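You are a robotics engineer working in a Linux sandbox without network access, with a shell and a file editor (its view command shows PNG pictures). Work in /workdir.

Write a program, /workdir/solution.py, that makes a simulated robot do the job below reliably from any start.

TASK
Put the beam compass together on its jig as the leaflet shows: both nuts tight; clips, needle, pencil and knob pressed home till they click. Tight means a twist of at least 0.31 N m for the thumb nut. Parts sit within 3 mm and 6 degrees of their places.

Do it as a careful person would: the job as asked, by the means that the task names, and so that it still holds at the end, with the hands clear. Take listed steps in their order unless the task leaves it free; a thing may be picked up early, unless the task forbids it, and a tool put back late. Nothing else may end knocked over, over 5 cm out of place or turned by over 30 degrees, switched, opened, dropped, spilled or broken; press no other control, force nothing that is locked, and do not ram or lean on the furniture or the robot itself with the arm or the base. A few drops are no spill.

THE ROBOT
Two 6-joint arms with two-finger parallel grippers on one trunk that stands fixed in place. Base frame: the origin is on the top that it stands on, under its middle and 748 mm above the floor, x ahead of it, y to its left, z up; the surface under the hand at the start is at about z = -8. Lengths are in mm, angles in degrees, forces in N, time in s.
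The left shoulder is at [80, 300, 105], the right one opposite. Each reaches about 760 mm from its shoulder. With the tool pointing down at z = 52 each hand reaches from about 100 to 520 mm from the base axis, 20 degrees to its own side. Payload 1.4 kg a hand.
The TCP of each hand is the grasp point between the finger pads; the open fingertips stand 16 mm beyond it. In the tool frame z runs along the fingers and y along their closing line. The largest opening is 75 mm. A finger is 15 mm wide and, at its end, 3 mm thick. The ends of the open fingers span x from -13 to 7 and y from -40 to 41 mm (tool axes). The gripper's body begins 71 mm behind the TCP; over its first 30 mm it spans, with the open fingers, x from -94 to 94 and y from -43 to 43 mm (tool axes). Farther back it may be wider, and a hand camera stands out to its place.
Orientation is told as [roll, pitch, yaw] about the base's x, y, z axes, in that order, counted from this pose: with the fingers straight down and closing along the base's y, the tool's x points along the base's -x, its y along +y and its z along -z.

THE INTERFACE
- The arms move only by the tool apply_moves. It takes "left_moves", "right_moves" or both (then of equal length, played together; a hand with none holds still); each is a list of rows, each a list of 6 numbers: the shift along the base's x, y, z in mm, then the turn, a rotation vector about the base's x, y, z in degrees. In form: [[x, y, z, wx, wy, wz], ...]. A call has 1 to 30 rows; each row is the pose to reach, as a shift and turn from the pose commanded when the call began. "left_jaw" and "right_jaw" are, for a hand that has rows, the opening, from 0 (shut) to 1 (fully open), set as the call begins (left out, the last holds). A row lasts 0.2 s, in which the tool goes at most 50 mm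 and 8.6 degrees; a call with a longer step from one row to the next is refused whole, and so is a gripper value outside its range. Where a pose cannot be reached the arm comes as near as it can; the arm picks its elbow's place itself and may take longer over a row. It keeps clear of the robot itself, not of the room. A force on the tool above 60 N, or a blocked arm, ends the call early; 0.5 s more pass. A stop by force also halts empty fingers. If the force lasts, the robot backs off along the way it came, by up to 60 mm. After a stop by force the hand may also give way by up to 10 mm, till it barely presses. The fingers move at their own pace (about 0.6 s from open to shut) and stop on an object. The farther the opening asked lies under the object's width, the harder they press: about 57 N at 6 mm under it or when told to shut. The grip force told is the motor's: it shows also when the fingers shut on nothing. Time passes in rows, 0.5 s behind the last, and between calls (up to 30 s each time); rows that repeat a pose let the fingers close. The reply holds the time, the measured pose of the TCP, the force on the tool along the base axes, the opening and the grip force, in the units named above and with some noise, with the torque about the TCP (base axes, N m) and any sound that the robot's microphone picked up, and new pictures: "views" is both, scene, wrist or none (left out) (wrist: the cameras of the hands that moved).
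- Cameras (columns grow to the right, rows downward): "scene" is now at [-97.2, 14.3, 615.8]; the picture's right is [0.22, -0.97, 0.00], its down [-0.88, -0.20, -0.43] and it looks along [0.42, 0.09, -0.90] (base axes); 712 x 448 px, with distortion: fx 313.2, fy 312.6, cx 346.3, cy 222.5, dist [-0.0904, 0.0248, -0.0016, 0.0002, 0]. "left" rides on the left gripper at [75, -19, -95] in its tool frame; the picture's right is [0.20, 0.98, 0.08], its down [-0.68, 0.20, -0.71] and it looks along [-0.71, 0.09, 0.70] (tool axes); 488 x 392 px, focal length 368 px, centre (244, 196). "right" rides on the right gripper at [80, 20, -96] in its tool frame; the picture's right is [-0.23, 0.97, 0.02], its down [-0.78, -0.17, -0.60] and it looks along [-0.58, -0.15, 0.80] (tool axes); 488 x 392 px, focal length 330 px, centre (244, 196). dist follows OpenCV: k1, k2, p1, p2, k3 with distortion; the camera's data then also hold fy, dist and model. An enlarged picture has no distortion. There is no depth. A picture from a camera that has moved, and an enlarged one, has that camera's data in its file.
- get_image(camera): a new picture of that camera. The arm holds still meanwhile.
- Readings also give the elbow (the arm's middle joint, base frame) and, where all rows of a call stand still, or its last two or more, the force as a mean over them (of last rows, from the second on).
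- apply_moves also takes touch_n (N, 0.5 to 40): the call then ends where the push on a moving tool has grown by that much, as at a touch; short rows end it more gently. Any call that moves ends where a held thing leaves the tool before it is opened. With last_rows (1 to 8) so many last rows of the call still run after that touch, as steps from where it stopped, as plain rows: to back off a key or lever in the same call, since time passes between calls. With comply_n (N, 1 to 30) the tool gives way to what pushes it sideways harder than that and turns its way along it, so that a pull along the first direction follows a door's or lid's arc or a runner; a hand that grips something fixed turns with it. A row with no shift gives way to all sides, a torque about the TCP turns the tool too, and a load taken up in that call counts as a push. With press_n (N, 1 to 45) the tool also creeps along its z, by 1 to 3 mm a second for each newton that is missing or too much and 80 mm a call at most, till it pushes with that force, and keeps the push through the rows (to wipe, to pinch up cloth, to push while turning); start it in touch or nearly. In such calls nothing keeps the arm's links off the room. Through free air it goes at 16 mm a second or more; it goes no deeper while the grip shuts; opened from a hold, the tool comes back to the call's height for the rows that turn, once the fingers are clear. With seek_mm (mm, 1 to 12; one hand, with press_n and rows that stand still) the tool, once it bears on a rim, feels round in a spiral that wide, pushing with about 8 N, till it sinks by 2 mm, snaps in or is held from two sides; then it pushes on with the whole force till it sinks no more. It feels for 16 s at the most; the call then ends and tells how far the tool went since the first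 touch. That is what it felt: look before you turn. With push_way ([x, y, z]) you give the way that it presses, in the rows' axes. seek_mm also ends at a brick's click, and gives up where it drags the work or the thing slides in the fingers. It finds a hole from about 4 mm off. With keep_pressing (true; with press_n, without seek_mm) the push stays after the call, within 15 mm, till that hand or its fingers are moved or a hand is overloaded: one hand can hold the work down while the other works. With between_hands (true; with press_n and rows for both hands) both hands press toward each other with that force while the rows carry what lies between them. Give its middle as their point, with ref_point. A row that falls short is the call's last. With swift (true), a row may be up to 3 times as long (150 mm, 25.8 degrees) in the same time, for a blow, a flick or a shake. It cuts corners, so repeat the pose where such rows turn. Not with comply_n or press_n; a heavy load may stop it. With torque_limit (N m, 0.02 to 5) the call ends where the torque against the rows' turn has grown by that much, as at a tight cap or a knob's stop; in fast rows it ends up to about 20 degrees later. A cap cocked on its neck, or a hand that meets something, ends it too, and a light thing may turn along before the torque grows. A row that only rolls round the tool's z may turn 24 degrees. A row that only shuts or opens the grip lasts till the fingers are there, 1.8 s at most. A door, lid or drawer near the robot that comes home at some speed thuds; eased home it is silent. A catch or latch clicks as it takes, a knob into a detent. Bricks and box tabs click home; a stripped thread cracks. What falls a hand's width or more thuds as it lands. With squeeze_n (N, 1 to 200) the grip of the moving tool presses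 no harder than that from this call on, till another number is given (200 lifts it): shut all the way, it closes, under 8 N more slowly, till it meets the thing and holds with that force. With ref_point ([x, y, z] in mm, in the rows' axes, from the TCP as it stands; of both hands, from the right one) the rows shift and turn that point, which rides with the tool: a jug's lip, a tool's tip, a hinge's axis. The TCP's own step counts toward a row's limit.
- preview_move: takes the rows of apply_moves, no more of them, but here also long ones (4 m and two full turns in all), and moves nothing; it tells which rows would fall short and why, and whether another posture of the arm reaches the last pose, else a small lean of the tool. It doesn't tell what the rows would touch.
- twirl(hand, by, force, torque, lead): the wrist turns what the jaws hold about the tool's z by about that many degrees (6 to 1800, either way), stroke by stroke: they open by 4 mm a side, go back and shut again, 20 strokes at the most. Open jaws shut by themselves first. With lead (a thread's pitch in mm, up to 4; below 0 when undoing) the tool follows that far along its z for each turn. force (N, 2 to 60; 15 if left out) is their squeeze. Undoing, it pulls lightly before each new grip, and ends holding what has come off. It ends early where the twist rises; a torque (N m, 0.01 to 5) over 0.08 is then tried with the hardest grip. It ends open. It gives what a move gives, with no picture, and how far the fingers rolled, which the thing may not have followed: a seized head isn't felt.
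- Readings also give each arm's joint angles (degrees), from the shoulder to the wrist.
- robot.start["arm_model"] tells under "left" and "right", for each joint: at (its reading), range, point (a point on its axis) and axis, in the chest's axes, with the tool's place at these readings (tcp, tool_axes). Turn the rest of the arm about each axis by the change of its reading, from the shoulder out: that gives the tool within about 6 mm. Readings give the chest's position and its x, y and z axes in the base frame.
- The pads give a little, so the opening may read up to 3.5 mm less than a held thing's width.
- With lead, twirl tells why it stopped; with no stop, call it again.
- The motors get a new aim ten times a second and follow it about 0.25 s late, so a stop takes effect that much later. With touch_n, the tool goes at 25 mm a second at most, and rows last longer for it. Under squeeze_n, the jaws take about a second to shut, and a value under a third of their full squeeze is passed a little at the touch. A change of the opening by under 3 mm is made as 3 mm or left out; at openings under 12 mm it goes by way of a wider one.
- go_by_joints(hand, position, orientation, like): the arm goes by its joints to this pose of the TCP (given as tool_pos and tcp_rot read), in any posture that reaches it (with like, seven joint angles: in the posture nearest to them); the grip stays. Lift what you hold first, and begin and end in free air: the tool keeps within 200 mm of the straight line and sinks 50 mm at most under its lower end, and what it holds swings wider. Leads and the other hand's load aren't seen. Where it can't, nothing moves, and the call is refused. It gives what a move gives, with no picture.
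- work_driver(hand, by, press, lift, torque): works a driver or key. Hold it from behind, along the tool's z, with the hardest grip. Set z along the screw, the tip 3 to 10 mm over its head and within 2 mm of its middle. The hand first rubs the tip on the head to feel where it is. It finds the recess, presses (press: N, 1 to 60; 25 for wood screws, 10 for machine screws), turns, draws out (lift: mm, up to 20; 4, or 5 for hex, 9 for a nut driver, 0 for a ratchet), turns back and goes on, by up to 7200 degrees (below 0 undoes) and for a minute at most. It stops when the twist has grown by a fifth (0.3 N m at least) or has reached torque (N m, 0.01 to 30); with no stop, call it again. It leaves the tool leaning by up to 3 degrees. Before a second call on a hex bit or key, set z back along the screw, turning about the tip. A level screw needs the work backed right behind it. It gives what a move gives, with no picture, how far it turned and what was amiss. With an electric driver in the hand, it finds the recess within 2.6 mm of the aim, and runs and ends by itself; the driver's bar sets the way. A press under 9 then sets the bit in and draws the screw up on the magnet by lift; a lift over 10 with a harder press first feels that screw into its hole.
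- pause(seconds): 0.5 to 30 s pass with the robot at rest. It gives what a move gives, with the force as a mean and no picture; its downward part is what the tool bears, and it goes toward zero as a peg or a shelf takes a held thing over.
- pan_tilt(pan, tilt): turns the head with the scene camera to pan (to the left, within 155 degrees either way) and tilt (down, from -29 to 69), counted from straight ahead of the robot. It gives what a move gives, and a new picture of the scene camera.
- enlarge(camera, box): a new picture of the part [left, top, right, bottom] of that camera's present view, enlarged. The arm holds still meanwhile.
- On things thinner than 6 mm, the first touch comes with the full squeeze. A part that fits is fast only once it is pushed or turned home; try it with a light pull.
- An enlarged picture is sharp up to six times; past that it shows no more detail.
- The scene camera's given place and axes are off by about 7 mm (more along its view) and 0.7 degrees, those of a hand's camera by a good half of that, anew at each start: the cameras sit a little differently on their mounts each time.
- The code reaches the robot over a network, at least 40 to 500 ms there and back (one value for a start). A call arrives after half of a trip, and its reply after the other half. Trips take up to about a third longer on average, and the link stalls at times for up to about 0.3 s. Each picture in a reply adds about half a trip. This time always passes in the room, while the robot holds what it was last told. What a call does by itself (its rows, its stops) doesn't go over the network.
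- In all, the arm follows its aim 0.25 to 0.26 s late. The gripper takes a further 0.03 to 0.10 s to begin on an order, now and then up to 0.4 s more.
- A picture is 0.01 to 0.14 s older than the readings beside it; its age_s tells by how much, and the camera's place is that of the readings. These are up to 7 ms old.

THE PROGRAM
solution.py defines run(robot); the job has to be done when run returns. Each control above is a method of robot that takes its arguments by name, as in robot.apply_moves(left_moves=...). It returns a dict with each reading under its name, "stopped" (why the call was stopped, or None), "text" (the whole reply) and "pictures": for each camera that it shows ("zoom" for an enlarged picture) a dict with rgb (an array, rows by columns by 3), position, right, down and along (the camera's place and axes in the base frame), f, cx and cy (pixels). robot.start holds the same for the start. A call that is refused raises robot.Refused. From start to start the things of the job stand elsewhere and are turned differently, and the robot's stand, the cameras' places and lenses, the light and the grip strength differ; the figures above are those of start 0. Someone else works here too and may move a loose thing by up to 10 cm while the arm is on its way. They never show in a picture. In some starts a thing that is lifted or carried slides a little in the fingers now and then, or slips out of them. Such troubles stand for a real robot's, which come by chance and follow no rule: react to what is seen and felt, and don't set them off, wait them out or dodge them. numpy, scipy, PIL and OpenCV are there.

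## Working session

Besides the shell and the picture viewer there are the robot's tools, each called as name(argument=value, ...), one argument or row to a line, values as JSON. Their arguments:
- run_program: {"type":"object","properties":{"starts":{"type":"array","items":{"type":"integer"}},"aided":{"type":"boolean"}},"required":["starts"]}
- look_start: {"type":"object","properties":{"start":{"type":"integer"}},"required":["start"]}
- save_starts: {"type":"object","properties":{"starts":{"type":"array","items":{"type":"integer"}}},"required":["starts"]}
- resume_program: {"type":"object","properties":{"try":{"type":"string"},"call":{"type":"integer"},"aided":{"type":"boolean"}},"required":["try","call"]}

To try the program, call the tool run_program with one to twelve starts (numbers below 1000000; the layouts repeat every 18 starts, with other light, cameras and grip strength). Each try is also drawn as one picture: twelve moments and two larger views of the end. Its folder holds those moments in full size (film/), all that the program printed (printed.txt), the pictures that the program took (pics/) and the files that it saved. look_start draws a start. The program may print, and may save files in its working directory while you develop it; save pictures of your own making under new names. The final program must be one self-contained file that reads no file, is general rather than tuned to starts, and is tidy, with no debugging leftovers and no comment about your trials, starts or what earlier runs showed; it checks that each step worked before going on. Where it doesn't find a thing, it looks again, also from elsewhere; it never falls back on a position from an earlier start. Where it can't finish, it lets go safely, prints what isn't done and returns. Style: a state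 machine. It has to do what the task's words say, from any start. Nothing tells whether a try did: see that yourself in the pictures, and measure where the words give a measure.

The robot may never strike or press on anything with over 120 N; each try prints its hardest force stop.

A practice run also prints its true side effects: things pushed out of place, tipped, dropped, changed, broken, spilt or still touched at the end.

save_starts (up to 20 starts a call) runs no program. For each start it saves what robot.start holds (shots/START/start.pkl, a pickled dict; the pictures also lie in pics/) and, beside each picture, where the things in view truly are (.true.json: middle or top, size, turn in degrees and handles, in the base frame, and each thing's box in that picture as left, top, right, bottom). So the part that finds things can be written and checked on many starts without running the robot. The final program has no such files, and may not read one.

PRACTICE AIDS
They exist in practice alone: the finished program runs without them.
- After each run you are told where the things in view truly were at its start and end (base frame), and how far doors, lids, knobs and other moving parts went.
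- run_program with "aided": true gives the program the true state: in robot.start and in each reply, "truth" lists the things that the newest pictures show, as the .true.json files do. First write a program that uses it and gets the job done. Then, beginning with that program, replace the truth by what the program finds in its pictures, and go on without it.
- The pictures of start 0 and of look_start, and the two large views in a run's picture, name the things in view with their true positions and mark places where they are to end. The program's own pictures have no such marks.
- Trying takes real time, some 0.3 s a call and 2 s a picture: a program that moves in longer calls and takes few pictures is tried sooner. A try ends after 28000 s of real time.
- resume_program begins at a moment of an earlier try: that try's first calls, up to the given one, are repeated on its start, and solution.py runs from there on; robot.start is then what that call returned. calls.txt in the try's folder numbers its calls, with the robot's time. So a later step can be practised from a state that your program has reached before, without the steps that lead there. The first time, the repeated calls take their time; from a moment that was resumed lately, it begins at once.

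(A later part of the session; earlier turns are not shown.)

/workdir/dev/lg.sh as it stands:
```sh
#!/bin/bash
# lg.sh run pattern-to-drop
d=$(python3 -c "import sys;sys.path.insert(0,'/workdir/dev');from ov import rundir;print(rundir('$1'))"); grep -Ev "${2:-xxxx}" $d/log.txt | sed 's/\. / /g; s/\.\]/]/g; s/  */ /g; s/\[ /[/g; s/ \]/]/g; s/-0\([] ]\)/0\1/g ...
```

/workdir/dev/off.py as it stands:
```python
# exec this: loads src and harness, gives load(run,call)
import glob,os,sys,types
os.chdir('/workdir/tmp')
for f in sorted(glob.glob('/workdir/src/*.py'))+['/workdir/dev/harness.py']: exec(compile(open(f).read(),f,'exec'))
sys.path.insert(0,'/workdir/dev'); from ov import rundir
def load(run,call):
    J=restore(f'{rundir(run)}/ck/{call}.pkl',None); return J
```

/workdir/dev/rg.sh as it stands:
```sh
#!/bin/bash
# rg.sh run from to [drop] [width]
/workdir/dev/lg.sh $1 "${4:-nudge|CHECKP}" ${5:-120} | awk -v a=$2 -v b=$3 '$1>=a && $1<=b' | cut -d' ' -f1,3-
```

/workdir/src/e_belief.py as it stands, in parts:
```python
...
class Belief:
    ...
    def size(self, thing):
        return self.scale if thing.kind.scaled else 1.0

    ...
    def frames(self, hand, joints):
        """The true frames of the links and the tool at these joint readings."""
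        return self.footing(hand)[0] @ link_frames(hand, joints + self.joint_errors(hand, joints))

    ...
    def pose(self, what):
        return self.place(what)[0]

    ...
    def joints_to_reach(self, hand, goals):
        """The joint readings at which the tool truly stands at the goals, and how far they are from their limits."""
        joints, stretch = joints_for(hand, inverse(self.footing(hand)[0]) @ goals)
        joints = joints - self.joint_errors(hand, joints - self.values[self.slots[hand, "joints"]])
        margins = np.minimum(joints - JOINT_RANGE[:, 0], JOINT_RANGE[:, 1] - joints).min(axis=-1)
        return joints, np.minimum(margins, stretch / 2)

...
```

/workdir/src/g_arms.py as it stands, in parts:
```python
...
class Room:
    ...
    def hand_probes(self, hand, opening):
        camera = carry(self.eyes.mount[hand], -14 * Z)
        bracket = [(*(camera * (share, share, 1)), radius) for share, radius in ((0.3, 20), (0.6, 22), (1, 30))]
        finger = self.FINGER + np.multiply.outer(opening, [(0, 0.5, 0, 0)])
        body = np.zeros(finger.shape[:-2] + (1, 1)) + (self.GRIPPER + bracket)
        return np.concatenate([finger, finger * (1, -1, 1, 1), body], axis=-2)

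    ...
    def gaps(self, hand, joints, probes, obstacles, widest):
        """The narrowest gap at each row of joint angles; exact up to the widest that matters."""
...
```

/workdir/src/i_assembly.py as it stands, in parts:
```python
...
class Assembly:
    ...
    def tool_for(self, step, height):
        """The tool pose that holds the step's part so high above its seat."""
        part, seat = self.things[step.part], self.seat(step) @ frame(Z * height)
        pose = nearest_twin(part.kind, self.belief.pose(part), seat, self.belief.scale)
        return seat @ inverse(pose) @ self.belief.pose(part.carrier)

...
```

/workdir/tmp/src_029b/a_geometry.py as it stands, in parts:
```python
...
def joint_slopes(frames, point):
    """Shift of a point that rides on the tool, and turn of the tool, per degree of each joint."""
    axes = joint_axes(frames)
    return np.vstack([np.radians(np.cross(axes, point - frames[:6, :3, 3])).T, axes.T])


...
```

View /workdir/tmp/a.png

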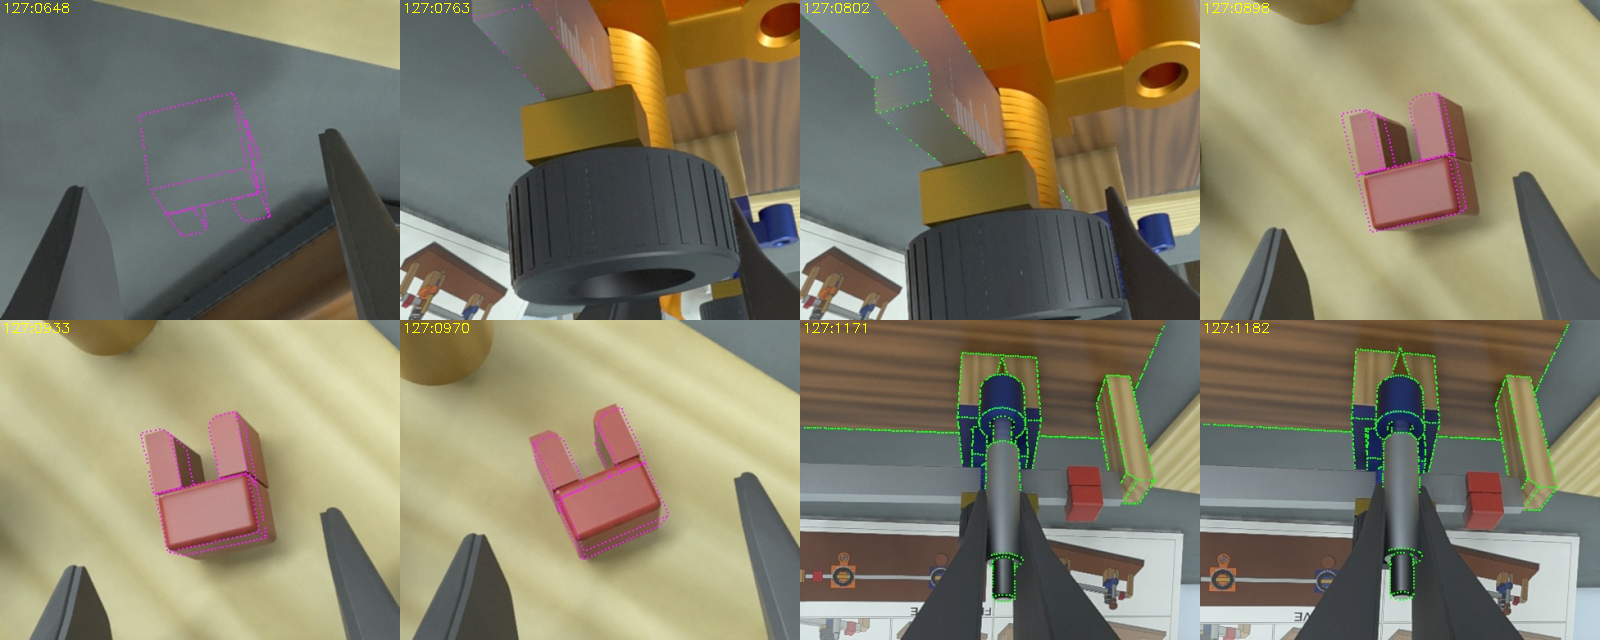

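```bash
cd /workdir && cat src/d_vision.py src/f_eyes.py
```

```text
# --------------------------------------------------------------------------- finding shapes in pictures

PAINTS = {  # ranges of hue, saturation and brightness
    "red": ((-14, 10), (0.30, 1), (40, 999)),
    "orange": ((12, 32), (0.37, 1), (50, 999)),
    "blue": ((-142, -115), (0.18, 1), (15, 999)),
    "purple": ((-108, -75), (0.09, 0.3), (40, 999)),
    "brass": ((27, 50), (0.25, 0.55), (40, 999)),
    "brown": ((3, 26), (0.14, 0.36), (40, 150)),
    "walnut": ((8, 29), (0.18, 0.38), (50, 170)),
    "pine": ((20, 42), (0.10, 0.3), (90, 999)),
    "steel": ((-180, 180), (0, 0.07), (75, 999)),
    "mirror": ((-180, 180), (0, 0.3), (40, 999)),
    "black": ((-180, 180), (0, 0.1), (0, 58)),
    "paper": ((-180, 180), (0, 0.08), (140, 999)),
}
OPPONENT = np.float32([[0.33, 0.33, 0.33], [1, -1, 0], [-0.4, -0.4, 0.8]])
CHROMA = np.float32([[1, -0.5, -0.5], [0, 0.866, -0.866], [1, 1, 1]])
DIRECTIONS = 8


def hue_saturation_brightness(rgb):
    a, b, total = cv2.split(cv2.transform(rgb, CHROMA))
    return np.degrees(np.arctan2(b, a)), cv2.magnitude(a, b) / (total + 12), np.maximum.reduce(cv2.split(rgb))


def likeness(colours, paint, glossy):
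    """From 0 to 1: how well hue, saturation and brightness suit a paint, which gloss may wash out."""
    ranges, result = np.float32(PAINTS[paint]), 1
    if glossy:
        ranges = ranges * np.float32([[1, 1], [0.5, 1.2], [0.7, 1.5]]) + np.float32([[-14, 5], [0, 0.02], [0, 0]])
    for value, (low, high), ramp in zip(colours, ranges, (7, 0.06, 25)):
        result = result * np.clip(1 - np.maximum(low - value, value - high) / ramp, 0, 1)
    return result


class Picture:
    """A picture without distortion, balanced to the camera's white."""

    def __init__(self, camera, data, white, mount):
        self.camera, self.rgb, self.white = camera, data["rgb"], np.float32(white)
        self.mount, self.glossy = mount, camera in HANDS
        self.focal, self.centre = data["f"], np.array([data["cx"], data["cy"]]) - 0.5
        self.size = np.array(self.rgb.shape[1::-1])

    def project(self, points):
        return points[..., :2] / np.maximum(points[..., 2:], 1) * self.focal + self.centre

    def slopes(self, points, directions, origin):
        """How far points move along directions in the picture as their shape shifts, and turns about the origin."""
        shift = np.c_[directions, -np.sum(directions * points[:, :2], axis=1) / points[:, 2]]
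        shift *= self.focal / points[:, 2:]
        return np.c_[shift, np.radians(np.cross(points - origin, shift))]

    @lru_cache(maxsize=6)
    def blurred(self, step):
        return cv2.GaussianBlur(cv2.transform(np.float32(self.rgb), np.diag(1 / self.white)), (0, 0), 0.55 * step)

    @lru_cache(maxsize=2)
    def cues(self, step, paints):
        """Reduced maps, from 0 to 100: edges of each direction, then likeness to each paint, then unlikeness."""
        small = cv2.resize(self.blurred(step), None, fx=1 / step, fy=1 / step, interpolation=cv2.INTER_LINEAR)
        image = cv2.transform(small, OPPONENT)
        across, down = cv2.Sobel(image, -1, 1, 0) / 4, cv2.Sobel(image, -1, 0, 1) / 4
        xx, xy, yy = (cv2.transform(a * b, np.ones((1, 3))) / (image[..., 0] + 30) ** 2
                      for a, b in ((across, across), (across, down), (down, down)))
        maps = []
        for angle in np.arange(DIRECTIONS) * math.pi / DIRECTIONS:
            cos, sin = math.cos(angle), math.sin(angle)
            energy = np.maximum(3 * (cos * cos * xx + 2 * cos * sin * xy + sin * sin * yy) - 2 * (xx + yy), 0)
            maps.append(energy / (energy + 0.15 ** 2))
        colours = hue_saturation_brightness(small)
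        alike = [likeness(colours, paint, self.glossy) for paint in paints]
        return np.uint8(np.array(maps + alike + [1 - each for each in alike]) * 100)


class Outline:
    """The edge points of a shape that a picture should show, with their outward normals in the picture."""

    def __init__(self, picture, shape, pose, screens, most):
        index, contour = shape.edges_facing(inverse(pose)[:3, 3])
        points = carry(pose, shape.points[index])
        inside = np.all(np.abs(picture.project(points) - picture.size / 2) < picture.size / 2 - 4, axis=1)
        inside = np.flatnonzero(inside & (points[:, 2] > 25))
        lengths = np.linalg.norm(np.cross(shape.tangents[index[inside]] @ pose[:3, :3].T, unit(points[inside])), axis=1)
        evenly = inside[np.diff(np.round(np.cumsum(lengths)), prepend=0) > 0]
        chosen = tried = thinned(evenly, 2 * most)
        chosen = chosen[~shape.hides(inverse(pose)[:3, 3], shape.points[index[chosen]])]
        unscreened = len(chosen)
        for screen, seen_from, grown in screens:
            chosen = chosen[~screen.hides(seen_from[:3, 3], carry(seen_from, points[chosen]), grown)]
        self.share = len(inside) / max(len(index), 1) * len(chosen) / max(unscreened, 1)
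        self.extent = len(chosen) * len(evenly) / max(len(tried), 1) * shape.spacing
        chosen = thinned(chosen, most)
        index, self.contour, self.points = index[chosen], contour[chosen], points[chosen]
        self.pixels, self.paints = picture.project(self.points), shape.paints[index]
        along, outward = (picture.project(self.points + 0.1 * way @ pose[:3, :3].T) - self.pixels
                          for way in (shape.tangents[index], shape.face_a[index] + shape.face_b[index]))
        self.normals = unit(along[:, ::-1] * (-1, 1))
        self.normals[np.sum(self.normals * outward, axis=1) < 0] *= -1

    def __len__(self):
        return len(self.points)

    def steps_across(self, picture, reach):
        """Offsets and weights of the colour steps across each edge, and how well the colour inside each suits."""
        step = max(1.0, round(reach / 5) / 2)
        offsets = np.arange(-math.ceil(reach / step) - 3, math.ceil(reach / step) + 4) * step
        line = self.pixels[:, None] + offsets[:, None] * self.normals[:, None]
        aside = 1.5 * step * (self.normals[:, ::-1] * (1, -1))[:, None]
        rows = [cv2.remap(picture.blurred(step), np.float32(line + k * aside), None, cv2.INTER_LINEAR,
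                          borderMode=cv2.BORDER_REPLICATE) for k in (-1, 0, 1)]
        mean = sum(rows) / 3
        colours, suits = np.array(hue_saturation_brightness(mean)), np.zeros(mean.shape[:2])
        for paint in set(self.paints):
            suits[self.paints == paint] = likeness(colours[:, self.paints == paint], paint, picture.glossy)
        profile = cv2.transform(mean, OPPONENT)
        change = np.linalg.norm(profile[:, 3:-1] - profile[:, 1:-3], axis=2)
        sideways = np.linalg.norm(cv2.transform(rows[2] - rows[0], OPPONENT), axis=2)[:, 3:-3] / 1.5
        before, here, after = change[:, :-2], change[:, 1:-1], change[:, 2:]
        exact = np.clip((before - after) / np.minimum(2 * (before - 2 * here + after), -1e-6), -0.5, 0.5)
        energy = np.maximum(here ** 2 - 2 * sideways ** 2, 0) / (profile[:, 3:-3, 0] + 30) ** 2
        weights = ((here > before) & (here >= after)) * energy / (energy + 0.08 ** 2)
        return offsets[3:-3] + step * exact, weights, suits[:, :-6]


@dataclass
class Sighting:
    """A shape's pose before the camera, what the picture tells about it, and how well it bears it out."""
    pose: np.ndarray
    information: np.ndarray
    pull: np.ndarray
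    edges: float
    bare_edges: float
    ends: float
    colour: float
    share: float
    surprise: float

    @property
    def score(self):
        """Under glare the colours fail, and only a very good fit of the bare edges counts."""
        glared = 0.65 * self.bare_edges * min(self.colour / 0.35, 1)
        return max(self.edges * (0.6 + 0.4 * self.colour), glared) - 0.003 * self.surprise


def grain(picture, shape, pose):
    """The size, in pixels, of the cells in which a shape is searched."""
    millimetres = np.clip(shape.radius / 14, 1.1, 2.5 if shape.radius < 200 else 5)
    return max(1.5, round(2 * millimetres * picture.focal / max(carry(pose, shape.middle)[2], shape.radius, 60)) / 2)


def slid(picture, pose, doubt, anchor, pixel):
    """The likeliest pose, given the doubt about it, that puts the anchor point on the pixel."""
    for _ in range(2):
        point = carry(pose, anchor)
        slopes = picture.slopes(np.array([point, point]), np.eye(2), pose[:3, 3])
        step = doubt @ slopes.T @ np.linalg.solve(slopes @ doubt @ slopes.T, pixel - picture.project(point))
        pose = moved(pose, step[:3], step[3:])
    return pose


def search(picture, shape, poses, doubt, reach, screens=(), taken=()):
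    """Slides each pose over the picture, by up to reach pixels, avoiding taken areas. Gives (score, pose), best first."""
    step = grain(picture, shape, poses[0])
    cells, paints = math.ceil(reach / step), sorted(set(shape.paints))
    maps = picture.cues(step, tuple(paints)).copy()
    for layer, area in itertools.product(maps, taken):
        cv2.fillConvexPoly(layer, cv2.convexHull(np.int32(area / step)), 20)
    maps = np.pad(maps, ((0, 0), (cells + 3,) * 2, (cells + 3,) * 2), constant_values=20)
    windows = np.lib.stride_tricks.sliding_window_view(maps, (2 * cells + 1,) * 2, axis=(1, 2))

    def mean_of(layer, pixels):
        column, row = np.int32((pixels + 0.5) / step + 3).T
        return windows[layer, row, column].sum(axis=0, dtype=np.uint16) / np.float32(100 * max(len(row), 1))

    found = []
    for pose in poses:
        outline = Outline(picture, shape, pose, screens, 100)
        if len(outline) < 12:
            continue
        direction = np.int32(np.round(np.arctan2(*outline.normals.T[::-1]) / math.pi * DIRECTIONS)) % DIRECTIONS
        rim = thinned(np.flatnonzero(outline.contour), 40)
        layer, offset = DIRECTIONS + np.searchsorted(paints, outline.paints[rim]), 1.3 * step * outline.normals[rim]
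        scores = (0.6 * mean_of(direction, outline.pixels) + 0.28 * mean_of(layer, outline.pixels[rim] - offset)
                  + 0.12 * mean_of(layer + len(paints), outline.pixels[rim] + offset))
        _, best, _, cell = cv2.minMaxLoc(scores)
        anchor = outline.points.mean(axis=0)
        pixel = picture.project(anchor) + (np.array(cell) - cells) * step
        found.append((best, slid(picture, pose, doubt, carry(inverse(pose), anchor), pixel)))
    return sorted(found, key=lambda each: -each[0])


def backing(weights):
    """How well each edge point is borne out by the colour steps near it; about 1 for a clear step."""
    return weights.sum(axis=1) / (weights.sum(axis=1) + 0.25) / 0.8


def fit(picture, shape, pose, expected, doubt, screens=()):
    """Draws the shape's edges onto the picture's, starting at pose and held by the doubt about the expected pose."""
    stiffness = np.linalg.inv(doubt)
    widest = 2.2 * grain(picture, shape, pose)
    for reach in np.geomspace(max(widest, 4), max(widest / 8, 2.5), 4):
        outline = Outline(picture, shape, pose, screens, 250)
        if len(outline) < 12:
            return None
        offsets, strengths, suits = outline.steps_across(picture, reach)
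        mirrors = np.isin(outline.paints, ("steel", "brass", "pine"))[:, None]
        weights = strengths * (1 - np.where(mirrors, 0.4, 0.8) * (1 - suits))
        per_mm = picture.focal / outline.points[:, 2].mean()
        trust = np.where(outline.contour, 1, 0.5)
        trust *= min(outline.extent * per_mm / 8, len(outline), 40) / trust.sum()
        # The seventh unknown is how much fatter the thing looks than its model.
        slopes = np.c_[picture.slopes(outline.points, outline.normals, pose[:3, 3]), outline.contour]
        prior = np.pad(stiffness, (0, 1))
        prior[6, 6] = 1 / (0.2 + 0.04 * per_mm) ** 2
        noise, step, astray = 0.5 ** 2 + (0.08 * per_mm) ** 2, np.zeros(7), np.r_[step_between(expected, pose), 0]
        for width in np.geomspace(reach / 2, max(reach / 6, 0.7), 6):
            near = np.exp(-0.5 * ((offsets - (slopes @ step)[:, None]) / width) ** 2)
            aim = np.average(offsets, axis=1, weights=weights * near + 1e-12)
            weighed = slopes.T * backing(weights * near) * trust / max(noise, width ** 2 / 2)
            step = np.linalg.solve(weighed @ slopes + prior, weighed @ aim - prior @ astray)
        pose = moved(pose, step[:3], step[3:6])
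    joint = weighed @ slopes
    information = joint[:6, :6] - np.outer(joint[:6, 6], joint[6, :6]) / (joint[6, 6] + prior[6, 6])
    astray = step_between(expected, pose)
    colour = suits[np.arange(len(outline)), np.abs(offsets - (slopes @ step)[:, None]).argmin(axis=1)]
    endwise = (outline.normals @ np.linalg.eigh(outline.normals.T @ outline.normals)[1][:, 0]) ** 2 + 1e-6
    edges, bare_edges, ends, colour = (np.average(values, weights=trust * share) for values, share in (
        (backing(weights * near), 1), (backing(strengths * near), 1), (backing(weights * near), endwise), (colour, 1)))
    return Sighting(pose, information, stiffness @ astray, edges, bare_edges, ends, colour, outline.share,
                    astray @ stiffness @ astray)


def track(picture, shape, expected, doubt, screens):
    """The best sighting of a shape near its expected pose, or None where too little of it is in view."""
    outline = Outline(picture, shape, expected, screens, 60)
    if len(outline) < 12:
        return None
    anchor, step = outline.points.mean(axis=0), grain(picture, shape, expected)
    shift = picture.slopes(np.array([anchor, anchor]), np.eye(2), expected[:3, 3])
    reach = 3.5 * math.sqrt(np.linalg.eigvalsh(shift @ doubt @ shift.T)[-1])
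    rest = doubt - doubt @ shift.T @ np.linalg.solve(shift @ doubt @ shift.T, shift @ doubt)
    slopes = picture.slopes(outline.points, outline.normals, expected[:3, 3])
    warps = np.sqrt(np.abs(np.linalg.eigvals(rest @ slopes.T @ slopes / len(slopes))))
    starts = [expected]
    if reach > 1.5 * step or warps.max() > 0.5 * step:
        count = int(min(np.prod(1 + 2.5 * warps / step), 60))
        draws = np.random.default_rng(0).multivariate_normal(np.zeros(6), 1.5 * rest, count, check_valid="ignore")
        poses = [expected] + [moved(expected, draw[:3], draw[3:]) for draw in draws]
        starts += [pose for _, pose in search(picture, shape, poses, doubt, min(reach, 40 * step), screens)[:2]]
    sightings = [fit(picture, shape, start, expected, doubt, screens) for start in starts]
    return max(filter(None, sightings), key=lambda each: each.score, default=None)


# --------------------------------------------------------------------------- looking

CELL = 200
CELLS = [np.array([x, y, 0.0]) for x in (200, 400, 600) for y in range(-500, 701, CELL)]
BEYOND_DOUBT, SURE, FOUND, SEEN = 0.76, 0.66, 0.58, 0.5


def camera_pose(data):
    left, _, right = np.linalg.svd(np.c_[data["right"], data["down"], data["along"]])
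    return frame(data["position"], left @ right)


def white_of(rgb):
    """The camera's colour cast, from the greyish pixels of a picture."""
    pixels, white = np.float32(rgb[::4, ::4]), np.ones(3, np.float32)
< truncated lines 273-349 >
...       """(shape, pose) of the pieces of an arm, the fingers first."""
        tool, frames = self.belief.pose(hand), self.belief.frames(hand, self.belief.links[hand])
        pieces = [(shape, tool @ frame(Y * side * self.link.opening(hand) / 2)) for side, shape in FINGERS.items()]
        pieces += [(shape, tool if link == 6 else frames[link]) for link, shape in ARM_BODY.items()]
        return pieces + [(CAMERA_BODY, tool @ self.mount[hand])]

    def screens(self, picture, thing, pose):
        """What may stand between the camera and a thing that has this pose before it."""
        eye, size = inverse(self.viewer(picture)[0]), self.belief.size(thing)
        bodies = [(other.kind.fittings or other.kind.shape, self.belief.pose(other), self.belief.size(other), 0.5)
                  for other in self.belief.located() if other is not thing]
        for hand in HANDS:
            own = hand == picture.camera
            bodies += [(shape, place, 1, (0.7 if own else 1.5) if k < 2 else 5)
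                       for k, (shape, place) in enumerate(self.body(hand)[:2 if own else None])]
        target, screens = carry(pose, thing.kind.shape.middle) * size, []
        for shape, place, scale, grown in bodies:
            seen = eye @ place
            middle = carry(seen, shape.middle * scale)
            nearest = target * np.clip(middle @ target / (target @ target), 0, 1)
            if length(middle - nearest) < shape.radius * scale + thing.kind.shape.radius * size + 15:
                screens.append((shape, np.diag([1 / scale] * 3 + [1]) @ inverse(seen) @ np.diag([size] * 3 + [1]), grown))
        return screens

    def corners(self, thing):
        return carry(self.belief.pose(thing), thing.kind.shape.corners * self.belief.size(thing))

    def sight(self, picture, thing, slack=(0.1, 0.05)):
        expected, slopes = self.belief.relative(self.viewer(picture), thing)
        doubt = self.belief.doubt(slopes) + turned_spread(expected[:3, :3], self.belief.freedom(thing, *slack))
        return track(picture, thing.kind.shape, expected, doubt, self.screens(picture, thing, expected))

    def observe(self, picture, thing):
        """Looks for a thing near where it is believed to be. True if seen, False if missing, None if out of sight."""
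        sighting, radius = self.sight(picture, thing), thing.kind.shape.radius
        if sighting is None or sighting.share * radius < 2.5:
            return None
        if sighting.score < SURE:
            slack = 3, min(6, 200 / radius)
            shifted = self.sight(picture, thing, slack)
            if shifted and shifted.score > max(sighting.score, SEEN) + 0.08 and shifted.share > min(0.35, 10 / radius):
                self.belief.stir(thing, *slack)
                if thing.kind is JIG and picture.camera in HANDS:
                    self.belief.doubt_errors(picture.camera, 0.15)
                sighting = shifted
        if sighting.score < SEEN:
            return False if sighting.share > 0.3 else None
        self.absorb(picture, thing, sighting)
        return True

    def absorb(self, picture, what, sighting):
        self.belief.absorb(lambda: self.belief.relative(self.viewer(picture), what),
                           sighting.pose, sighting.information, sighting.pull)

    def look(self, camera, things, points=None, border=15):
        """Takes one picture of the points, or else of the things, and observes each thing."""
        points = np.vstack([self.corners(thing) for thing in things]) if points is None else points
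        picture = self.snap(camera, points, border)
        return [self.observe(picture, thing) for thing in things]

    def look_at_fingers(self, hand):
        """Learns how a hand's camera sits on it, from the fingers in its picture."""
        opening = self.link.opening(hand)
        shape = Shape(finger_solids(opening, 1) + finger_solids(opening, -1), spacing=1)
        tips = [(0, side * opening / 2, z) for side in (-1, 1) for z in (-20, FINGERTIP)]
        picture = self.snap(hand, carry(self.belief.pose(hand), tips), 14)
        expected, slopes = self.belief.relative(self.viewer(picture), hand)
        sighting = track(picture, shape, expected, self.belief.doubt(slopes) + spread(0.1, 0.05), [])
        if sighting is None or sighting.edges < SEEN:
            return False
        self.absorb(picture, hand, sighting)
        return True


class Finder:
    """Searches pictures for things whose place is not known."""

    def __init__(self, eyes, jig):
        self.eyes, self.belief, self.jig, self.tiles = eyes, eyes.belief, jig, {}

    def claimed(self, picture, thing):
        """The areas of a picture that show the thing's look-alikes."""
        eye, areas = inverse(self.eyes.viewer(picture)[0]), []
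        for other in self.belief.located():
            alike = thing.kind.grips and set(other.kind.shape.paints) & set(thing.kind.shape.paints)
            if other is not thing and (alike or other.kind in (LEAFLET, JIG) or other.carrier):
                pose, size = eye @ self.belief.pose(other), self.belief.size(other) + 0.08 * (other.kind is LEAFLET)
                solids = [carry(pose, solid.corners * size) for solid in other.kind.shape.solids[other.kind is JIG:]]
                areas += [picture.project(corners) for corners in solids if corners[:, 2].min() > 30]
        return areas

    def grounded(self, picture, thing, pose):
        """The pose, slid along the line of sight onto the jig's base if it is seen against that."""
        if not (thing.kind.grips and self.jig.located):
            return pose
        base, to_jig = JIG.shape.solids[0], inverse(self.belief.pose(self.jig))
        corners = carry(to_jig @ pose, thing.kind.shape.corners * self.belief.scale) / self.belief.scale
        sight = pose[:3, 3] - self.eyes.viewer(picture)[0][:3, 3]
        shift = sight / sight[2] * (base.corners[:, 2].max() - corners[:, 2].min())
        off_middle = corners.mean(axis=0) + to_jig[:3, :3] @ shift - base.middle
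        return moved(pose, shift * self.belief.scale) if np.all(np.abs(off_middle[:2]) < base.half[:2]) else pose

    def guesses(self, picture, thing, spot, rests, reach, heading=None):
        """(score, pose in the base frame) of clearly different ways in which a thing may lie near a spot."""
        kind, eye, claimed = thing.kind, self.eyes.viewer(picture)[0], self.claimed(picture, thing)
        unsure = kind.scaled and self.belief.covariance[0, 0] > 0.02 ** 2
        doubt, found = turned_spread(eye[:3, :3].T, spread((1, 1, 0.01), 0.001)), []
        pixels = reach * picture.focal / max(carry(inverse(eye), spot)[2], 100)
        for size in (0.95, 1, 1.05) if unsure else (self.belief.size(thing),):
            poses = [kind.resting(turn, yaw, spot, size) for turn, span in rests
                     for yaw in np.arange(0, span, np.clip(400 / kind.shape.radius, 3, 15))]
            poses = [inverse(eye) @ pose for pose in poses if heading is None or abs(pose[:3, 0] @ heading) > 0.99]
            poses = [frame(pose[:3, 3] / size, pose[:3, :3]) for pose in poses]
            found += [(score, eye @ frame(pose[:3, 3] * size, pose[:3, :3]))
                      for score, pose in search(picture, kind.crown or kind.shape, poses, doubt, pixels, (), claimed)]
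        return distinct(found, kind, 25, 7)

    def suppose(self, thing, pose):
        """Begins with a rough pose. A board lies on the same table as the jig, and the beam on one of its faces."""
        base = self.jig if self.jig.located and thing is not self.jig else None
        pose, doubt = inverse(self.belief.pose(base)) @ pose, spread((8, 8, 6), min(8, 280 / thing.kind.shape.radius))
        if thing.kind is BEAM:
            roll = math.degrees(math.atan2(pose[2, 1], pose[2, 2]))
            pose = pose @ frame(8 * Z, X * (90 * round(roll / 90) - roll)) @ frame(-8 * Z)
            doubt = turned_spread(pose[:3, :3], spread(8, (0.4, 2, 2)))
        elif not thing.kind.grips:
            pose[2, 3] *= base is None
            doubt = spread((8, 8, 0.3 if base else 6), (0.05, 0.05, 3))
        self.belief.put(thing, pose, doubt, base)
        self.belief.hand_over(thing, None)

    def test(self, picture, thing, pose):
        """The score and the fitted pose of a guess."""
        self.suppose(thing, pose)
        sighting, thing.pose = self.eyes.sight(picture, thing), None
        if sighting is None or sighting.share < 0.25:
            return 0, pose
        score = sighting.score - 0.3 * max(0.6 - sighting.share, 0) - 0.5 * max(0.35 - sighting.ends, 0)
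        if not thing.kind.grips:
            return score, pose
        pose = self.eyes.viewer(picture)[0] @ frame(sighting.pose[:3, 3] * self.belief.scale, sighting.pose[:3, :3])
        corners = carry(inverse(self.belief.pose(self.jig)) @ pose, thing.kind.shape.corners * self.belief.scale)
        afloat = corners[:, 2].min() - (24 if thing.kind.shape.radius > 50 else 14)
        on_jig = JIG.shape.clearance(corners * (1, 1, 0) + 15 * Z).min() < 5
        return score - 0.03 * max(afloat, 0) * (not on_jig), pose

    def examine(self, camera, thing, pose):
        """Takes a close look at a guess, trying all ways of lying there. Gives the best score, pose and picture."""
        kind, corners = thing.kind, carry(pose, thing.kind.shape.corners * self.belief.size(thing))
        picture = self.eyes.snap(camera, corners, 30)
        spot = np.r_[carry(pose, kind.shape.middle)[:2], corners[:, 2].min()]
        others = self.guesses(picture, thing, spot, kind.leanings(), 20, pose[:3, 0] if kind.shape.radius > 100 else None)
        tests = [self.test(picture, thing, start) for start in [pose] + [start for _, start in others]]
        order = np.argsort([-score - 0.04 * (k == 0) for k, (score, _) in enumerate(tests)])
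        return *self.test(picture, thing, tests[order[0]][1]), picture

    def accept(self, thing, score, pose, picture):
        thing.pose = None
        if score > FOUND:
            self.suppose(thing, pose)
            self.eyes.observe(picture, thing)
        return score > FOUND

    def confirm(self, camera, thing):
        """Sees a thing again near its believed place, a small one on whatever face, or else forgets that place."""
        pose = self.belief.pose(thing)
        if thing.kind.shape.radius > 50 and self.eyes.look(camera, [thing], border=30) == [True]:
            return True
        self.belief.lose(thing)
        return self.accept(thing, *self.examine(camera, thing, pose))

    def settle(self, thing):
        """Tells the belief that a thing rests on the board, jig or table that it all but touches."""
        belief, gaps = self.belief, {}
        for support in (each for each in belief.located() if each is self.jig or each.kind.fittings):
            corners = carry(inverse(belief.pose(support)), self.eyes.corners(thing)) / belief.scale
            top = support.kind.shape.solids[0]
            over = np.all(np.abs(corners - top.middle)[:, :2] < top.half[:2], axis=1)
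            floors = np.where(over, top.corners[:, 2].max(), 0 if support is self.jig else -np.inf)
            gaps[support] = (corners[:, 2] - floors).min()
        support = min(gaps, key=gaps.get)
        if -9 < gaps[support] < 4.5:
            resting = moved(belief.relative(belief.place(support), thing)[0], -Z * gaps[support])
            belief.absorb(lambda: belief.relative(belief.place(support), thing), resting, spread(2 * Z, 0))

    def trace_board(self, board):
        """Finds a plain board, whose size is not fixed, as the rectangle that holds the most of its colour."""
        picture = self.eyes.snap("scene", board.hint, 220)
        eye, scale, best = inverse(self.eyes.viewer(picture)[0]), self.belief.scale, 1000
        wood = np.float32(likeness(hue_saturation_brightness(picture.blurred(1)), "pine", False)) - 0.55
        for thing in self.belief.located():
            area = cv2.convexHull(np.int32(picture.project(carry(eye, self.eyes.corners(thing)))))
            cv2.fillConvexPoly(wood, area, -0.05 if thing.kind.grips else -0.3)
        ticks = np.arange(-220, 221, 2)
        for yaw in range(90):
            pose = frame(board.hint, Z * yaw)
            grids = [np.stack(np.broadcast_arrays(ticks[:, None], ticks, z), axis=-1) for z in (0, 8)]
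            flat = np.minimum(*(cv2.remap(wood, np.float32(picture.project(carry(eye @ pose, grid))), None,
                                          cv2.INTER_LINEAR, borderValue=-1) for grid in grids))
            ys = best_span(cv2.blur(flat, (1, 60)).max(axis=0))
            for _ in range(2):
                xs = best_span(flat[:, ys].sum(axis=1))
                ys = best_span(flat[xs].sum(axis=0))
            if flat[xs, ys].sum() > best:
                best, (across, along) = flat[xs, ys].sum(), np.array(flat[xs, ys].shape) / scale
                board.kind = head_board_kind(min(across, along), max(across, along))
                self.suppose(board, pose @ frame((ticks[xs].mean(), ticks[ys].mean(), 0), Z * 90 * (across > along)))
        if board.located:
            self.eyes.observe(picture, board)

    def tile(self, camera, cell, radius):
        key = camera, *cell[:2], radius
        if key not in self.tiles:
            self.tiles[key] = self.eyes.snap(camera, cell, radius)
        return self.tiles[key]

    def candidates(self, camera, thing, cells):
        """The likeliest poses of a thing in some cells of the table."""
        kind, found = thing.kind, []
        floor = (self.belief.pose(self.jig)[2, 3] if self.jig.located else -5) + 6 * bool(kind.grips)
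        for cell, rest in itertools.product(cells, kind.rests):
            picture = self.tile(camera, cell + Z * floor, 170 if kind.shape.radius < 100 else 280)
            found += [(score, self.grounded(picture, thing, pose))
                      for score, pose in self.guesses(picture, thing, cell + Z * floor, [rest], 0.7 * CELL)]
        return [pose for _, pose in distinct(found, kind, 10 if kind.shape.radius > 100 else 180, 5)]

    def find(self, camera, thing, cells, likely=(), refuted=()):
        """Tries the likely poses, then searches cells of the table, the first few first, sparing refuted spots."""
        def examined(poses):
            return (self.examine(camera, thing, pose) for pose in poses
                    if all(length((carry(pose, thing.kind.shape.middle) - spot)[:2]) > 20 for spot in refuted))

        results = [(0, None, None), *((score + 0.1, *rest) for score, *rest in examined(likely))]
        for some in filter(None, (cells[:4], cells[4:9], cells[9:])):
            if max(result[0] for result in results) > SURE:
                break
            for result in examined(self.candidates(camera, thing, some)):
                results.append(result)
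                if result[0] > BEYOND_DOUBT:
                    break
        return self.accept(thing, *max(results, key=lambda result: result[0]))
```

```bash
cd /workdir && cat src/e_belief.py
```

```text
# --------------------------------------------------------------------------- where everything is believed to be

LINK_MASSES = ((1, 1.47, (0, 0, 132)), (2, 0.98, (122, 0, 54)), (3, 0.47, (0, 0, -55)), (4, 0.4, (0, 0, 0)),
               (5, 0.7, (0, 0, -75)))
BACKLASH = np.array([0.14, 0.02, 0.02, 0.05, 0.07, 0.1])
JOINT_PLAY = np.array([0.08, 0.05, 0.06, 0.1, 0.12, 0.16])


@dataclass(eq=False)
class Thing:
    """A thing's pose counts from its carrier: a hand, another thing, or with none the base frame.

    While it has no pose, the search for it begins at the hint."""
    name: str
    kind: Kind
    carrier: object = None
    pose: np.ndarray = None
    hint: np.ndarray = field(default_factory=lambda: 320 * X)

    @property
    def located(self):
        return self.pose is not None and (self.carrier in (None, *HANDS) or self.carrier.located)


def spread(shift, turn):
    """Covariance of a pose from standard deviations in mm and degrees, each one number or three."""
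    return np.diag(np.r_[np.broadcast_to(shift, 3), np.broadcast_to(turn, 3)] ** 2.0)


def twists(pose):
    """Maps a small shift and turn in the pose's own axes to the same motion about the base frame's origin."""
    axes, matrix = pose[:3, :3], np.zeros((6, 6))
    matrix[:3, :3] = matrix[3:, 3:] = axes
    matrix[:3, 3:] = np.radians(np.cross(pose[:3, 3], axes.T).T)
    return matrix


def joint_loads(hand, joints):
    """The torque of the arm's weight about each joint, in N m."""
    frames, loads = link_frames(hand, joints), np.zeros(np.shape(joints))
    axes = joint_axes(frames)
    for link, mass, middle in LINK_MASSES:
        lever = (frames[..., link, :3, :] @ (*middle, 1))[..., None, :] - frames[..., :6, :3, 3]
        torques = 0.00981 * mass * (axes[..., 1] * lever[..., 0] - axes[..., 0] * lever[..., 1])
        loads[..., :link + 1] += torques[..., :link + 1]
    return loads


def turned_spread(axes, covariance):
    both = np.kron(np.eye(2), axes)
    return both @ covariance @ both.T


class Belief:
    """One Kalman filter over the kit's size, the errors of the arms and cameras, and the poses of all things."""

    def __init__(self, things):
        self.things, self.slots, self.joints, self.links, self.placed = things, {}, {}, {}, {}
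        unknowns = [("scale", [0.045], 1), ("scene", [5, 5, 9, 0.6, 0.6, 0.6], 0)]
        for hand in HANDS:
            unknowns += [((hand, "foot"), [5, 5, 5, 0.8, 0.8, 0.1], 0), ((hand, "joints"), [1.5, 1.5, 2, 3, 2, 3], 0),
                         ((hand, "sag"), [0, 0.06, 0.08, 0.3, 0.4, 0], [0, 0.05, 0.1, 0.2, 0.7, 0]),
                         ((hand, "play"), JOINT_PLAY, 0), ((hand, "camera"), [2.6, 2.6, 4.6, 0.35, 0.35, 0.35], 0)]
        for thing in things:
            unknowns += [(thing, np.ones(6), 0), ((thing, "size"), [0.001 + 0.08 / thing.kind.shape.radius], 0)]
        self.values = np.concatenate([np.broadcast_to(value, len(sigma)) for _, sigma, value in unknowns]) * 1.0
        self.covariance = np.diag(np.concatenate([sigma for _, sigma, _ in unknowns]) ** 2)
        for (name, sigma, _), end in zip(unknowns, np.cumsum([len(sigma) for _, sigma, _ in unknowns])):
            self.slots[name] = slice(end - len(sigma), end)
        self.first_values, self.first_covariance = self.values.copy(), self.covariance.copy()

    @property
    def scale(self):
        return self.values[0]

    def size(self, thing):
        return self.scale if thing.kind.scaled else 1.0

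    def located(self):
        return [thing for thing in self.things if thing.located]

    def loosen(self, name, covariance):
        self.covariance[self.slots[name], self.slots[name]] += covariance

    def freedom(self, thing, shift, turn):
        """Covariance of a thing's unseen motion, in its own axes.

        One that rests hardly tilts, and a flat one in the jaws only slides along them."""
        if thing.carrier not in HANDS:
            return turned_spread(self.pose(thing)[:3, :3].T, spread(shift, (0.2 * turn, 0.2 * turn, turn)))
        if thing.kind.flat:
            return turned_spread(thing.pose[:3, :3].T, spread((shift, 0.05, shift), (0.05, turn, 0.05)))
        return spread(shift, turn)

    def stir(self, thing, shift, turn):
        self.loosen(thing, self.freedom(thing, shift, turn))

    def forget_errors(self, hand):
        slot = slice(self.slots[hand, "foot"].start, self.slots[hand, "camera"].stop)
        self.values[slot], self.placed = self.first_values[slot], {}
        self.covariance[slot], self.covariance[:, slot] = self.first_covariance[slot], self.first_covariance[:, slot]

    def doubt_errors(self, hand, share):
        """Takes back some trust in what has been learnt about an arm."""
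        for name in ("foot", "joints", "sag"):
            slot = self.slots[hand, name]
            self.loosen((hand, name), share ** 2 * self.first_covariance[slot, slot])

    def read_joints(self, hand, joints):
        """Takes new joint readings. The farther the arm went, the more of its small errors are forgotten."""
        travel = np.abs(joints - self.joints.get(hand, joints))
        self.joints[hand], self.placed = joints, {}
        self.links[hand] = np.clip(self.links.get(hand, joints), joints - BACKLASH, joints + BACKLASH)
        slot, kept = self.slots[hand, "play"], 0.95 * np.exp(-travel / 0.7 - travel.max() / 30)
        self.values[slot] *= kept
        self.covariance[slot] *= kept[:, None]
        self.covariance[:, slot] *= kept
        self.loosen((hand, "play"), np.diag((1 - kept ** 2) * JOINT_PLAY ** 2))
        self.loosen((hand, "joints"), np.diag(travel * 0.006 ** 2))
        self.loosen((hand, "foot"), spread(0.02, 0.001) * travel.max())

    def corrected(self, pose, slopes, name):
        """A pose with one of the filter's corrections applied, and its twist per unit of each unknown."""
        slot, slopes = self.slots[name], slopes + np.zeros((6, len(self.values)))
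        pose = pose @ frame(self.values[slot][:3], self.values[slot][3:])
        slopes[:, slot] = twists(pose)
        return pose, slopes

    def joint_errors(self, hand, joints):
        offset, sag, play = (self.values[self.slots[hand, name]] for name in ("joints", "sag", "play"))
        return offset + sag * joint_loads(hand, joints) + play

    def footing(self, hand):
        """The motion that takes an arm from where it is meant to stand to where it does, with slopes."""
        foot, slopes = self.corrected(frame(ARM_FOOT[hand]), 0, (hand, "foot"))
        return foot @ frame(-ARM_FOOT[hand]), slopes

    def frames(self, hand, joints):
        """The true frames of the links and the tool at these joint readings."""
        return self.footing(hand)[0] @ link_frames(hand, joints + self.joint_errors(hand, joints))

    def true_tool(self, hand, joints):
        frames, slopes = self.frames(hand, joints), self.footing(hand)[1]
        for name, factor in (("joints", 1), ("play", 1), ("sag", joint_loads(hand, joints))):
            slopes[:, self.slots[hand, name]] = joint_slopes(frames, 0) * factor
        return frames[6], slopes

    def place(self, what):
        """Pose and slopes of a hand's tool or of a thing."""
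        if what not in self.placed:
            if what is None:
                self.placed[what] = np.eye(4), np.zeros((6, len(self.values)))
            elif what in HANDS:
                self.placed[what] = self.true_tool(what, self.links[what])
            else:
                pose, slopes = self.place(what.carrier)
                self.placed[what] = self.corrected(pose @ what.pose, slopes, what)
        return self.placed[what]

    def pose(self, what):
        return self.place(what)[0]

    def camera(self, name, mount):
        """Pose and slopes of a camera; its mount is the pose that is read, on the tool or in the base frame."""
        if name == "scene":
            return self.corrected(mount, 0, name)
        pose, slopes = self.place(name)
        return self.corrected(pose @ mount, slopes, (name, "camera"))

    def joints_to_reach(self, hand, goals):
        """The joint readings at which the tool truly stands at the goals, and how far they are from their limits."""
        joints, stretch = joints_for(hand, inverse(self.footing(hand)[0]) @ goals)
        joints = joints - self.joint_errors(hand, joints - self.values[self.slots[hand, "joints"]])
        margins = np.minimum(joints - JOINT_RANGE[:, 0], JOINT_RANGE[:, 1] - joints).min(axis=-1)
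        return joints, np.minimum(margins, stretch / 2)

    def put(self, thing, pose, covariance, carrier=None):
        """Starts afresh with a thing; pose and covariance are in the carrier's axes."""
        slot = self.slots[thing]
        thing.carrier, thing.pose, self.placed = carrier, pose, {}
        self.values[slot] = self.covariance[slot] = self.covariance[:, slot] = 0
        self.loosen(thing, turned_spread(pose[:3, :3].T, covariance))

    def lose(self, thing):
        if thing.located:
            thing.hint = self.pose(thing)[:3, 3]
        thing.carrier, thing.pose, self.placed = None, None, {}

    def hand_over(self, thing, carrier):
        """Lets a thing ride with another carrier from now on."""
        (pose, slopes), (base, base_slopes) = self.place(thing), self.place(carrier)
        change = np.eye(len(self.values))
        change[self.slots[thing]] = np.linalg.solve(twists(pose), slopes - base_slopes)
        self.covariance = change @ self.covariance @ change.T
        self.values[self.slots[thing]] = 0
        thing.carrier, thing.pose, self.placed = carrier, inverse(base) @ pose, {}

    def relative(self, viewer, what):
        """A thing or tool as seen from a viewer's pose and slopes, in units of its nominal size, with slopes."""
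        (eye, eye_slopes), (pose, slopes) = viewer, self.place(what)
        seen = inverse(eye) @ pose
        slopes = np.linalg.solve(twists(frame(pose[:3, 3], eye[:3, :3])), slopes - eye_slopes)
        if what not in HANDS:
            size = self.size(what) + self.values[self.slots[what, "size"]]
            seen[:3, 3] /= size
            slopes[:3, self.slots[what, "size"].start] -= seen[:3, 3]
            slopes[:3, self.slots["scale"].start] -= seen[:3, 3] * what.kind.scaled
            slopes[:3] /= size
        return seen, slopes

    def doubt(self, slopes):
        return slopes @ self.covariance @ slopes.T

    def absorb(self, predict, pose, information, pull=np.zeros(6)):
        """Takes in a measured pose; predict gives that pose, with slopes, by the present values."""
        soften = np.linalg.inv(np.eye(6) + information @ spread(0.05, 0.03))
        information, pull, before = soften @ information, soften @ pull, self.values
        for _ in range(3):
            seen, slopes = predict()
            gain = self.covariance @ slopes.T @ np.linalg.inv(np.eye(6) + information @ self.doubt(slopes))
            news = step_between(seen, pose) + slopes @ (self.values - before)
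            values = before + gain @ (information @ news + pull)
            change, self.values, self.placed = np.abs(values - self.values).max(), values, {}
            if change < 0.5:
                break
        self.covariance = self.covariance - gain @ information @ slopes @ self.covariance
        self.covariance = (self.covariance + self.covariance.T) / 2
        for thing in self.located():
            slot = self.slots[thing]
            thing.pose = thing.pose @ frame(self.values[slot][:3], self.values[slot][3:])
            self.values[slot] = 0
```

```bash
cd /workdir && dev/rg.sh 038:127 755 763 'see|CHECKP' 130; dev/rg.sh 038:127 788 802 'see|CHECKP' 130; dev/rg.sh 038:127 828 843 'see|CHECKP' 130; cat > exp/t1.py <<'E'
exec(open('/workdir/dev/off.py').read())
J=load('038:127',1159); B=J.belief; t=J.part
print({w:l.round(2) for w,l in J.hands['right'].arm.lags.items()})
print(t.pose.round(2))
for h in (20,15,10,6,3):
    T=J.assembly.tool_for(J.step,h); q=B.joints_to_reach('left',T)[0]
    print(h,[(o.name,J.room.gaps('left',q,J.room.hand_probes('left',11),[(o.kind.shape,B.pose(o),B.size(o))],10)[0].round(1)) for o in (J.things['nut 1'],J.things['needle head'],J.things['beam'])])
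E
ls runs/038_start127/ck | sort -n | tail -3; python3 exp/t1.py
```

```text
757 miss [-3.69 0.41 -4.58 0.02 -0.6 -0.32] F [0.9 2.6 0.4]
758 nudge [0 -0.52 0 0 0.15 0.16] got [0.01 -0.06 0.12 0 0.2 0.1]
759 miss [-4 -0.27 -4.83 0.2 -0.62 -0.16] F [5.5 8.5 2.4]
759 aim 2 2.4
761 miss [1.3 1.86 4.63 -0.32 0.28 0.11] F [-5.6 -9.9 -3.9]
762 nudge [0 0 0.97 -1.11 0.54 -0.18] got [0 0.01 0 -0.4 0.7 0]
763 miss [3.25 0.41 4.15 0.18 0.77 0.18] F [1.3 1.7 1.9]
763 aim 2 4.1
763 TROUBLE brace the right hand does not get into place
790 miss [-5.24 0.12 -3.81 -0.04 -0.92 -0.18] F [2.9 5.2 2.2]
791 nudge [0 0 -0.94 0.37 0.2 0] got [0.02 0.01 -1.51 0.48 0.1 0]
792 miss [2.52 0.87 1.16 -0.24 0.13 0.08] F [3.3 7.1 3]
793 nudge [0 0 0.34 0 0.12 0] got [0.01 0.02 0.01 0 0.1 -0.1]
794 miss [2.57 0.59 1.14 -0.16 0.14 0.09] F [2.3 3.2 0.9]
795 nudge [0 0 0.33 0 0.05 0] got [0.01 0 0.01 0.01 0 0]
796 miss [2.5 0.56 1.11 -0.17 0.11 0.1] F [3 5.6 3.1]
796 aim 4 1.2
798 miss [2.7 1.6 4.41 -0.25 0.53 0.13] F [-1.8 -4.2 -1.4]
799 nudge [0 0 0.98 -0.88 0.39 -0.14] got [0.01 0.01 2.06 -0.96 0.7 0]
800 miss [-6.09 -1.87 -2.2 0.71 -0.35 -0.3] F [-6.4 -9.1 -3.3]
801 nudge [0 0 -0.69 -0.17 -0.22 0] got [-0.01 0.01 -0.11 -0.12 -0.2 0]
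802 miss [-5.45 -1.34 -2.12 0.62 -0.22 -0.33] F [-3.3 -6.1 -2.6]
802 aim 3 4.5
802 TROUBLE brace the right hand does not get into place
829 miss [-2.84 -2.59 -3.14 0.36 -0.65 0.01] F [5.1 7.4 4.7]
830 nudge [0 0 -0.7 0.35 -0.53 0] got [0.08 0.06 -0.49 -0.02 -0.91 0]
831 miss [-0.55 0.48 -1.75 -0.6 -0.43 0.11] F [1.8 2.9 0.4]
833 miss [1.08 1.73 0.17 -0.37 0.02 -0.19] F [3.5 4.4 3.1]
834 nudge [0 0 0 0.26 0.4 0.17] got [-0.03 0 0.62 0.27 0.19 0]
835 miss [-3.63 0.19 -1.33 0.04 -0.7 -0.47] F [-3 -3.7 -1.6]
836 nudge [0 0 -0.43 0 0.27 0.3] got [0.05 -0.01 -1.3 0 0.29 0.5]
837 miss [4.92 0.5 2.44 0.05 0.58 0.11] F [-0.7 -1.7 0.3]
838 nudge [0 0 0.64 0 -0.07 0] got [0.02 0.01 0.18 0.23 -0.09 -0.1]
839 miss [2.92 0.61 2.3 0.08 0.22 0.12] F [-4.4 -7.3 -2.8]
840 nudge [0 0 0.56 -0.27 0 -0.16] got [-0.07 0.02 1.01 -0.1 0.11 -0.1]
841 miss [-3.56 -0.75 -0.81 0.37 -0.72 -0.2] F [-1.1 -3.1 0.1]
842 nudge [0 0 -0.3 -0.26 0 0] got [-0.03 0.01 -0.01 -0.42 -0.01 0]
843 miss [-1.78 -0.14 -1.2 0.27 -0.32 -0.18] F [-1.1 -2.3 -1]
843 aim 6 1.5
1140.pkl
1156.pkl
1158.pklTraceback (most recent call last):
  File "/workdir/exp/t1.py", line 2, in <module>
    J=load('038:127',1159); B=J.belief; t=J.part
  File "<string>", line 7, in load
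  File "/workdir/dev/harness.py", line 55, in restore
    job,Dev.calls,Dev.truth=U(open(path,'rb')).load(); Dev.link=job.link
                              ~~~~^^^^^^^^^^^
FileNotFoundError: [Errno 2] No such file or directory: '/workdir/runs/038_start127/ck/1159.pkl'
```

```bash
cd /workdir && sed -i 's/1159/1158/' exp/t1.py; python3 exp/t1.py; cat > exp/t2.py <<'E'
exec(open('/workdir/dev/off.py').read())
for c in (763,802):
    J=load('038:127',c); a=J.hands['right'].arm; print(a.joints,{w:l.round(2) for w,l in a.lags.items()}, a.pose[:3,3])
    print(joint_slopes(J.belief.frames('right',a.joints),a.pose[:3,3])[:3].round(1))
E
python3 exp/t2.py;  sed -n '/^def joints_for/,/^def /p' src/a_geometry.py
```

```text
{-1: array([0.64, 1.24, 1.08, 0.85, 0.57, 0.45]), 1: array([0.36, 1.11, 1.05, 0.74, 0.83, 0.78])}
[[-0.67  0.65 -0.36 30.28]
 [ 0.7   0.71 -0.    0.51]
 [ 0.25 -0.25 -0.93 82.82]
 [ 0.    0.    0.    1.  ]]
20 [('nut 1', np.float64(6.7)), ('needle head', np.float64(14.7)), ('beam', np.float64(116.8))]
15 [('nut 1', np.float64(4.3)), ('needle head', np.float64(12.4)), ('beam', np.float64(111.8))]
10 [('nut 1', np.float64(2.5)), ('needle head', np.float64(10.6)), ('beam', np.float64(106.8))]
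6 [('nut 1', np.float64(2.0)), ('needle head', np.float64(8.9)), ('beam', np.float64(102.8))]
3 [('nut 1', np.float64(0.4)), ('needle head', np.float64(8.0)), ('beam', np.float64(99.8))]
[ 58.58  47.57 -41.83 -46.34   9.14  13.  ] {-1: array([0.4 , 2.04, 0.65, 1.11, 0.88, 0.73]), 1: array([0.41, 1.49, 1.19, 0.69, 0.67, 0.77])} [352.64 200.38  93.69]
[[-8.7  0.1 -1.6 -2.  -2.6  0.7]
 [ 5.  -0.2 -2.8 -3.2  1.3 -0.2]
 [-0.2 -9.7 -6.3 -1.9  0.2  0. ]]
[ 58.55  47.59 -40.05 -47.17   9.37  12.9 ] {-1: array([0.42, 1.85, 1.45, 0.5 , 0.9 , 0.96]), 1: array([0.42, 1.5 , 0.53, 0.69, 0.75, 0.68])} [350.51 198.02  83.52]
[[-8.7 -0.  -1.7 -2.  -2.6  0.7]
 [ 4.9 -0.3 -2.9 -3.3  1.3 -0.2]
 [-0.2 -9.7 -6.2 -1.9  0.3  0. ]]
def joints_for(hand, poses):
    """Joint angles (elbow up) for tool poses, and the mm by which the arm could still stretch."""
    wrist = poses @ inverse(WRIST_TO_TOOL)
    x, y, z = np.moveaxis(wrist[..., :3, 3] - ARM_FOOT[hand], -1, 0)
    swing = np.arctan2(y, x)
    cos, sin = np.cos(swing)[..., None], np.sin(swing)[..., None]
    ahead = cos * wrist[..., 0, :3] + sin * wrist[..., 1, :3]
    aside = cos * wrist[..., 1, :3] - sin * wrist[..., 0, :3]
    pitch = np.arctan2(ahead[..., 2], wrist[..., 2, 2])
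    lean = -np.arcsin(np.clip(aside[..., 2], -1, 1))
    roll = np.arctan2(aside[..., 0], aside[..., 1])
    out = np.hypot(x, y) - LINKS[1, 0] - LINKS[4, 2] * np.sin(pitch)
    up = z - LINKS[4, 2] * np.cos(pitch)
    upper, fore, span = LINKS[2, 2], length(LINKS[3]), np.hypot(out, up)
    shoulder = np.arctan2(out, up) - np.arccos(np.clip((upper**2 + span**2 - fore**2) / (2 * upper * span), -1, 1))
    elbow = np.arctan2(out - upper * np.sin(shoulder), up - upper * np.cos(shoulder)) - math.atan2(*LINKS[3, ::2])
    joints = np.stack([swing, shoulder, elbow - shoulder, pitch - elbow, lean, roll], axis=-1)
    return np.degrees(joints), upper + fore - span
```

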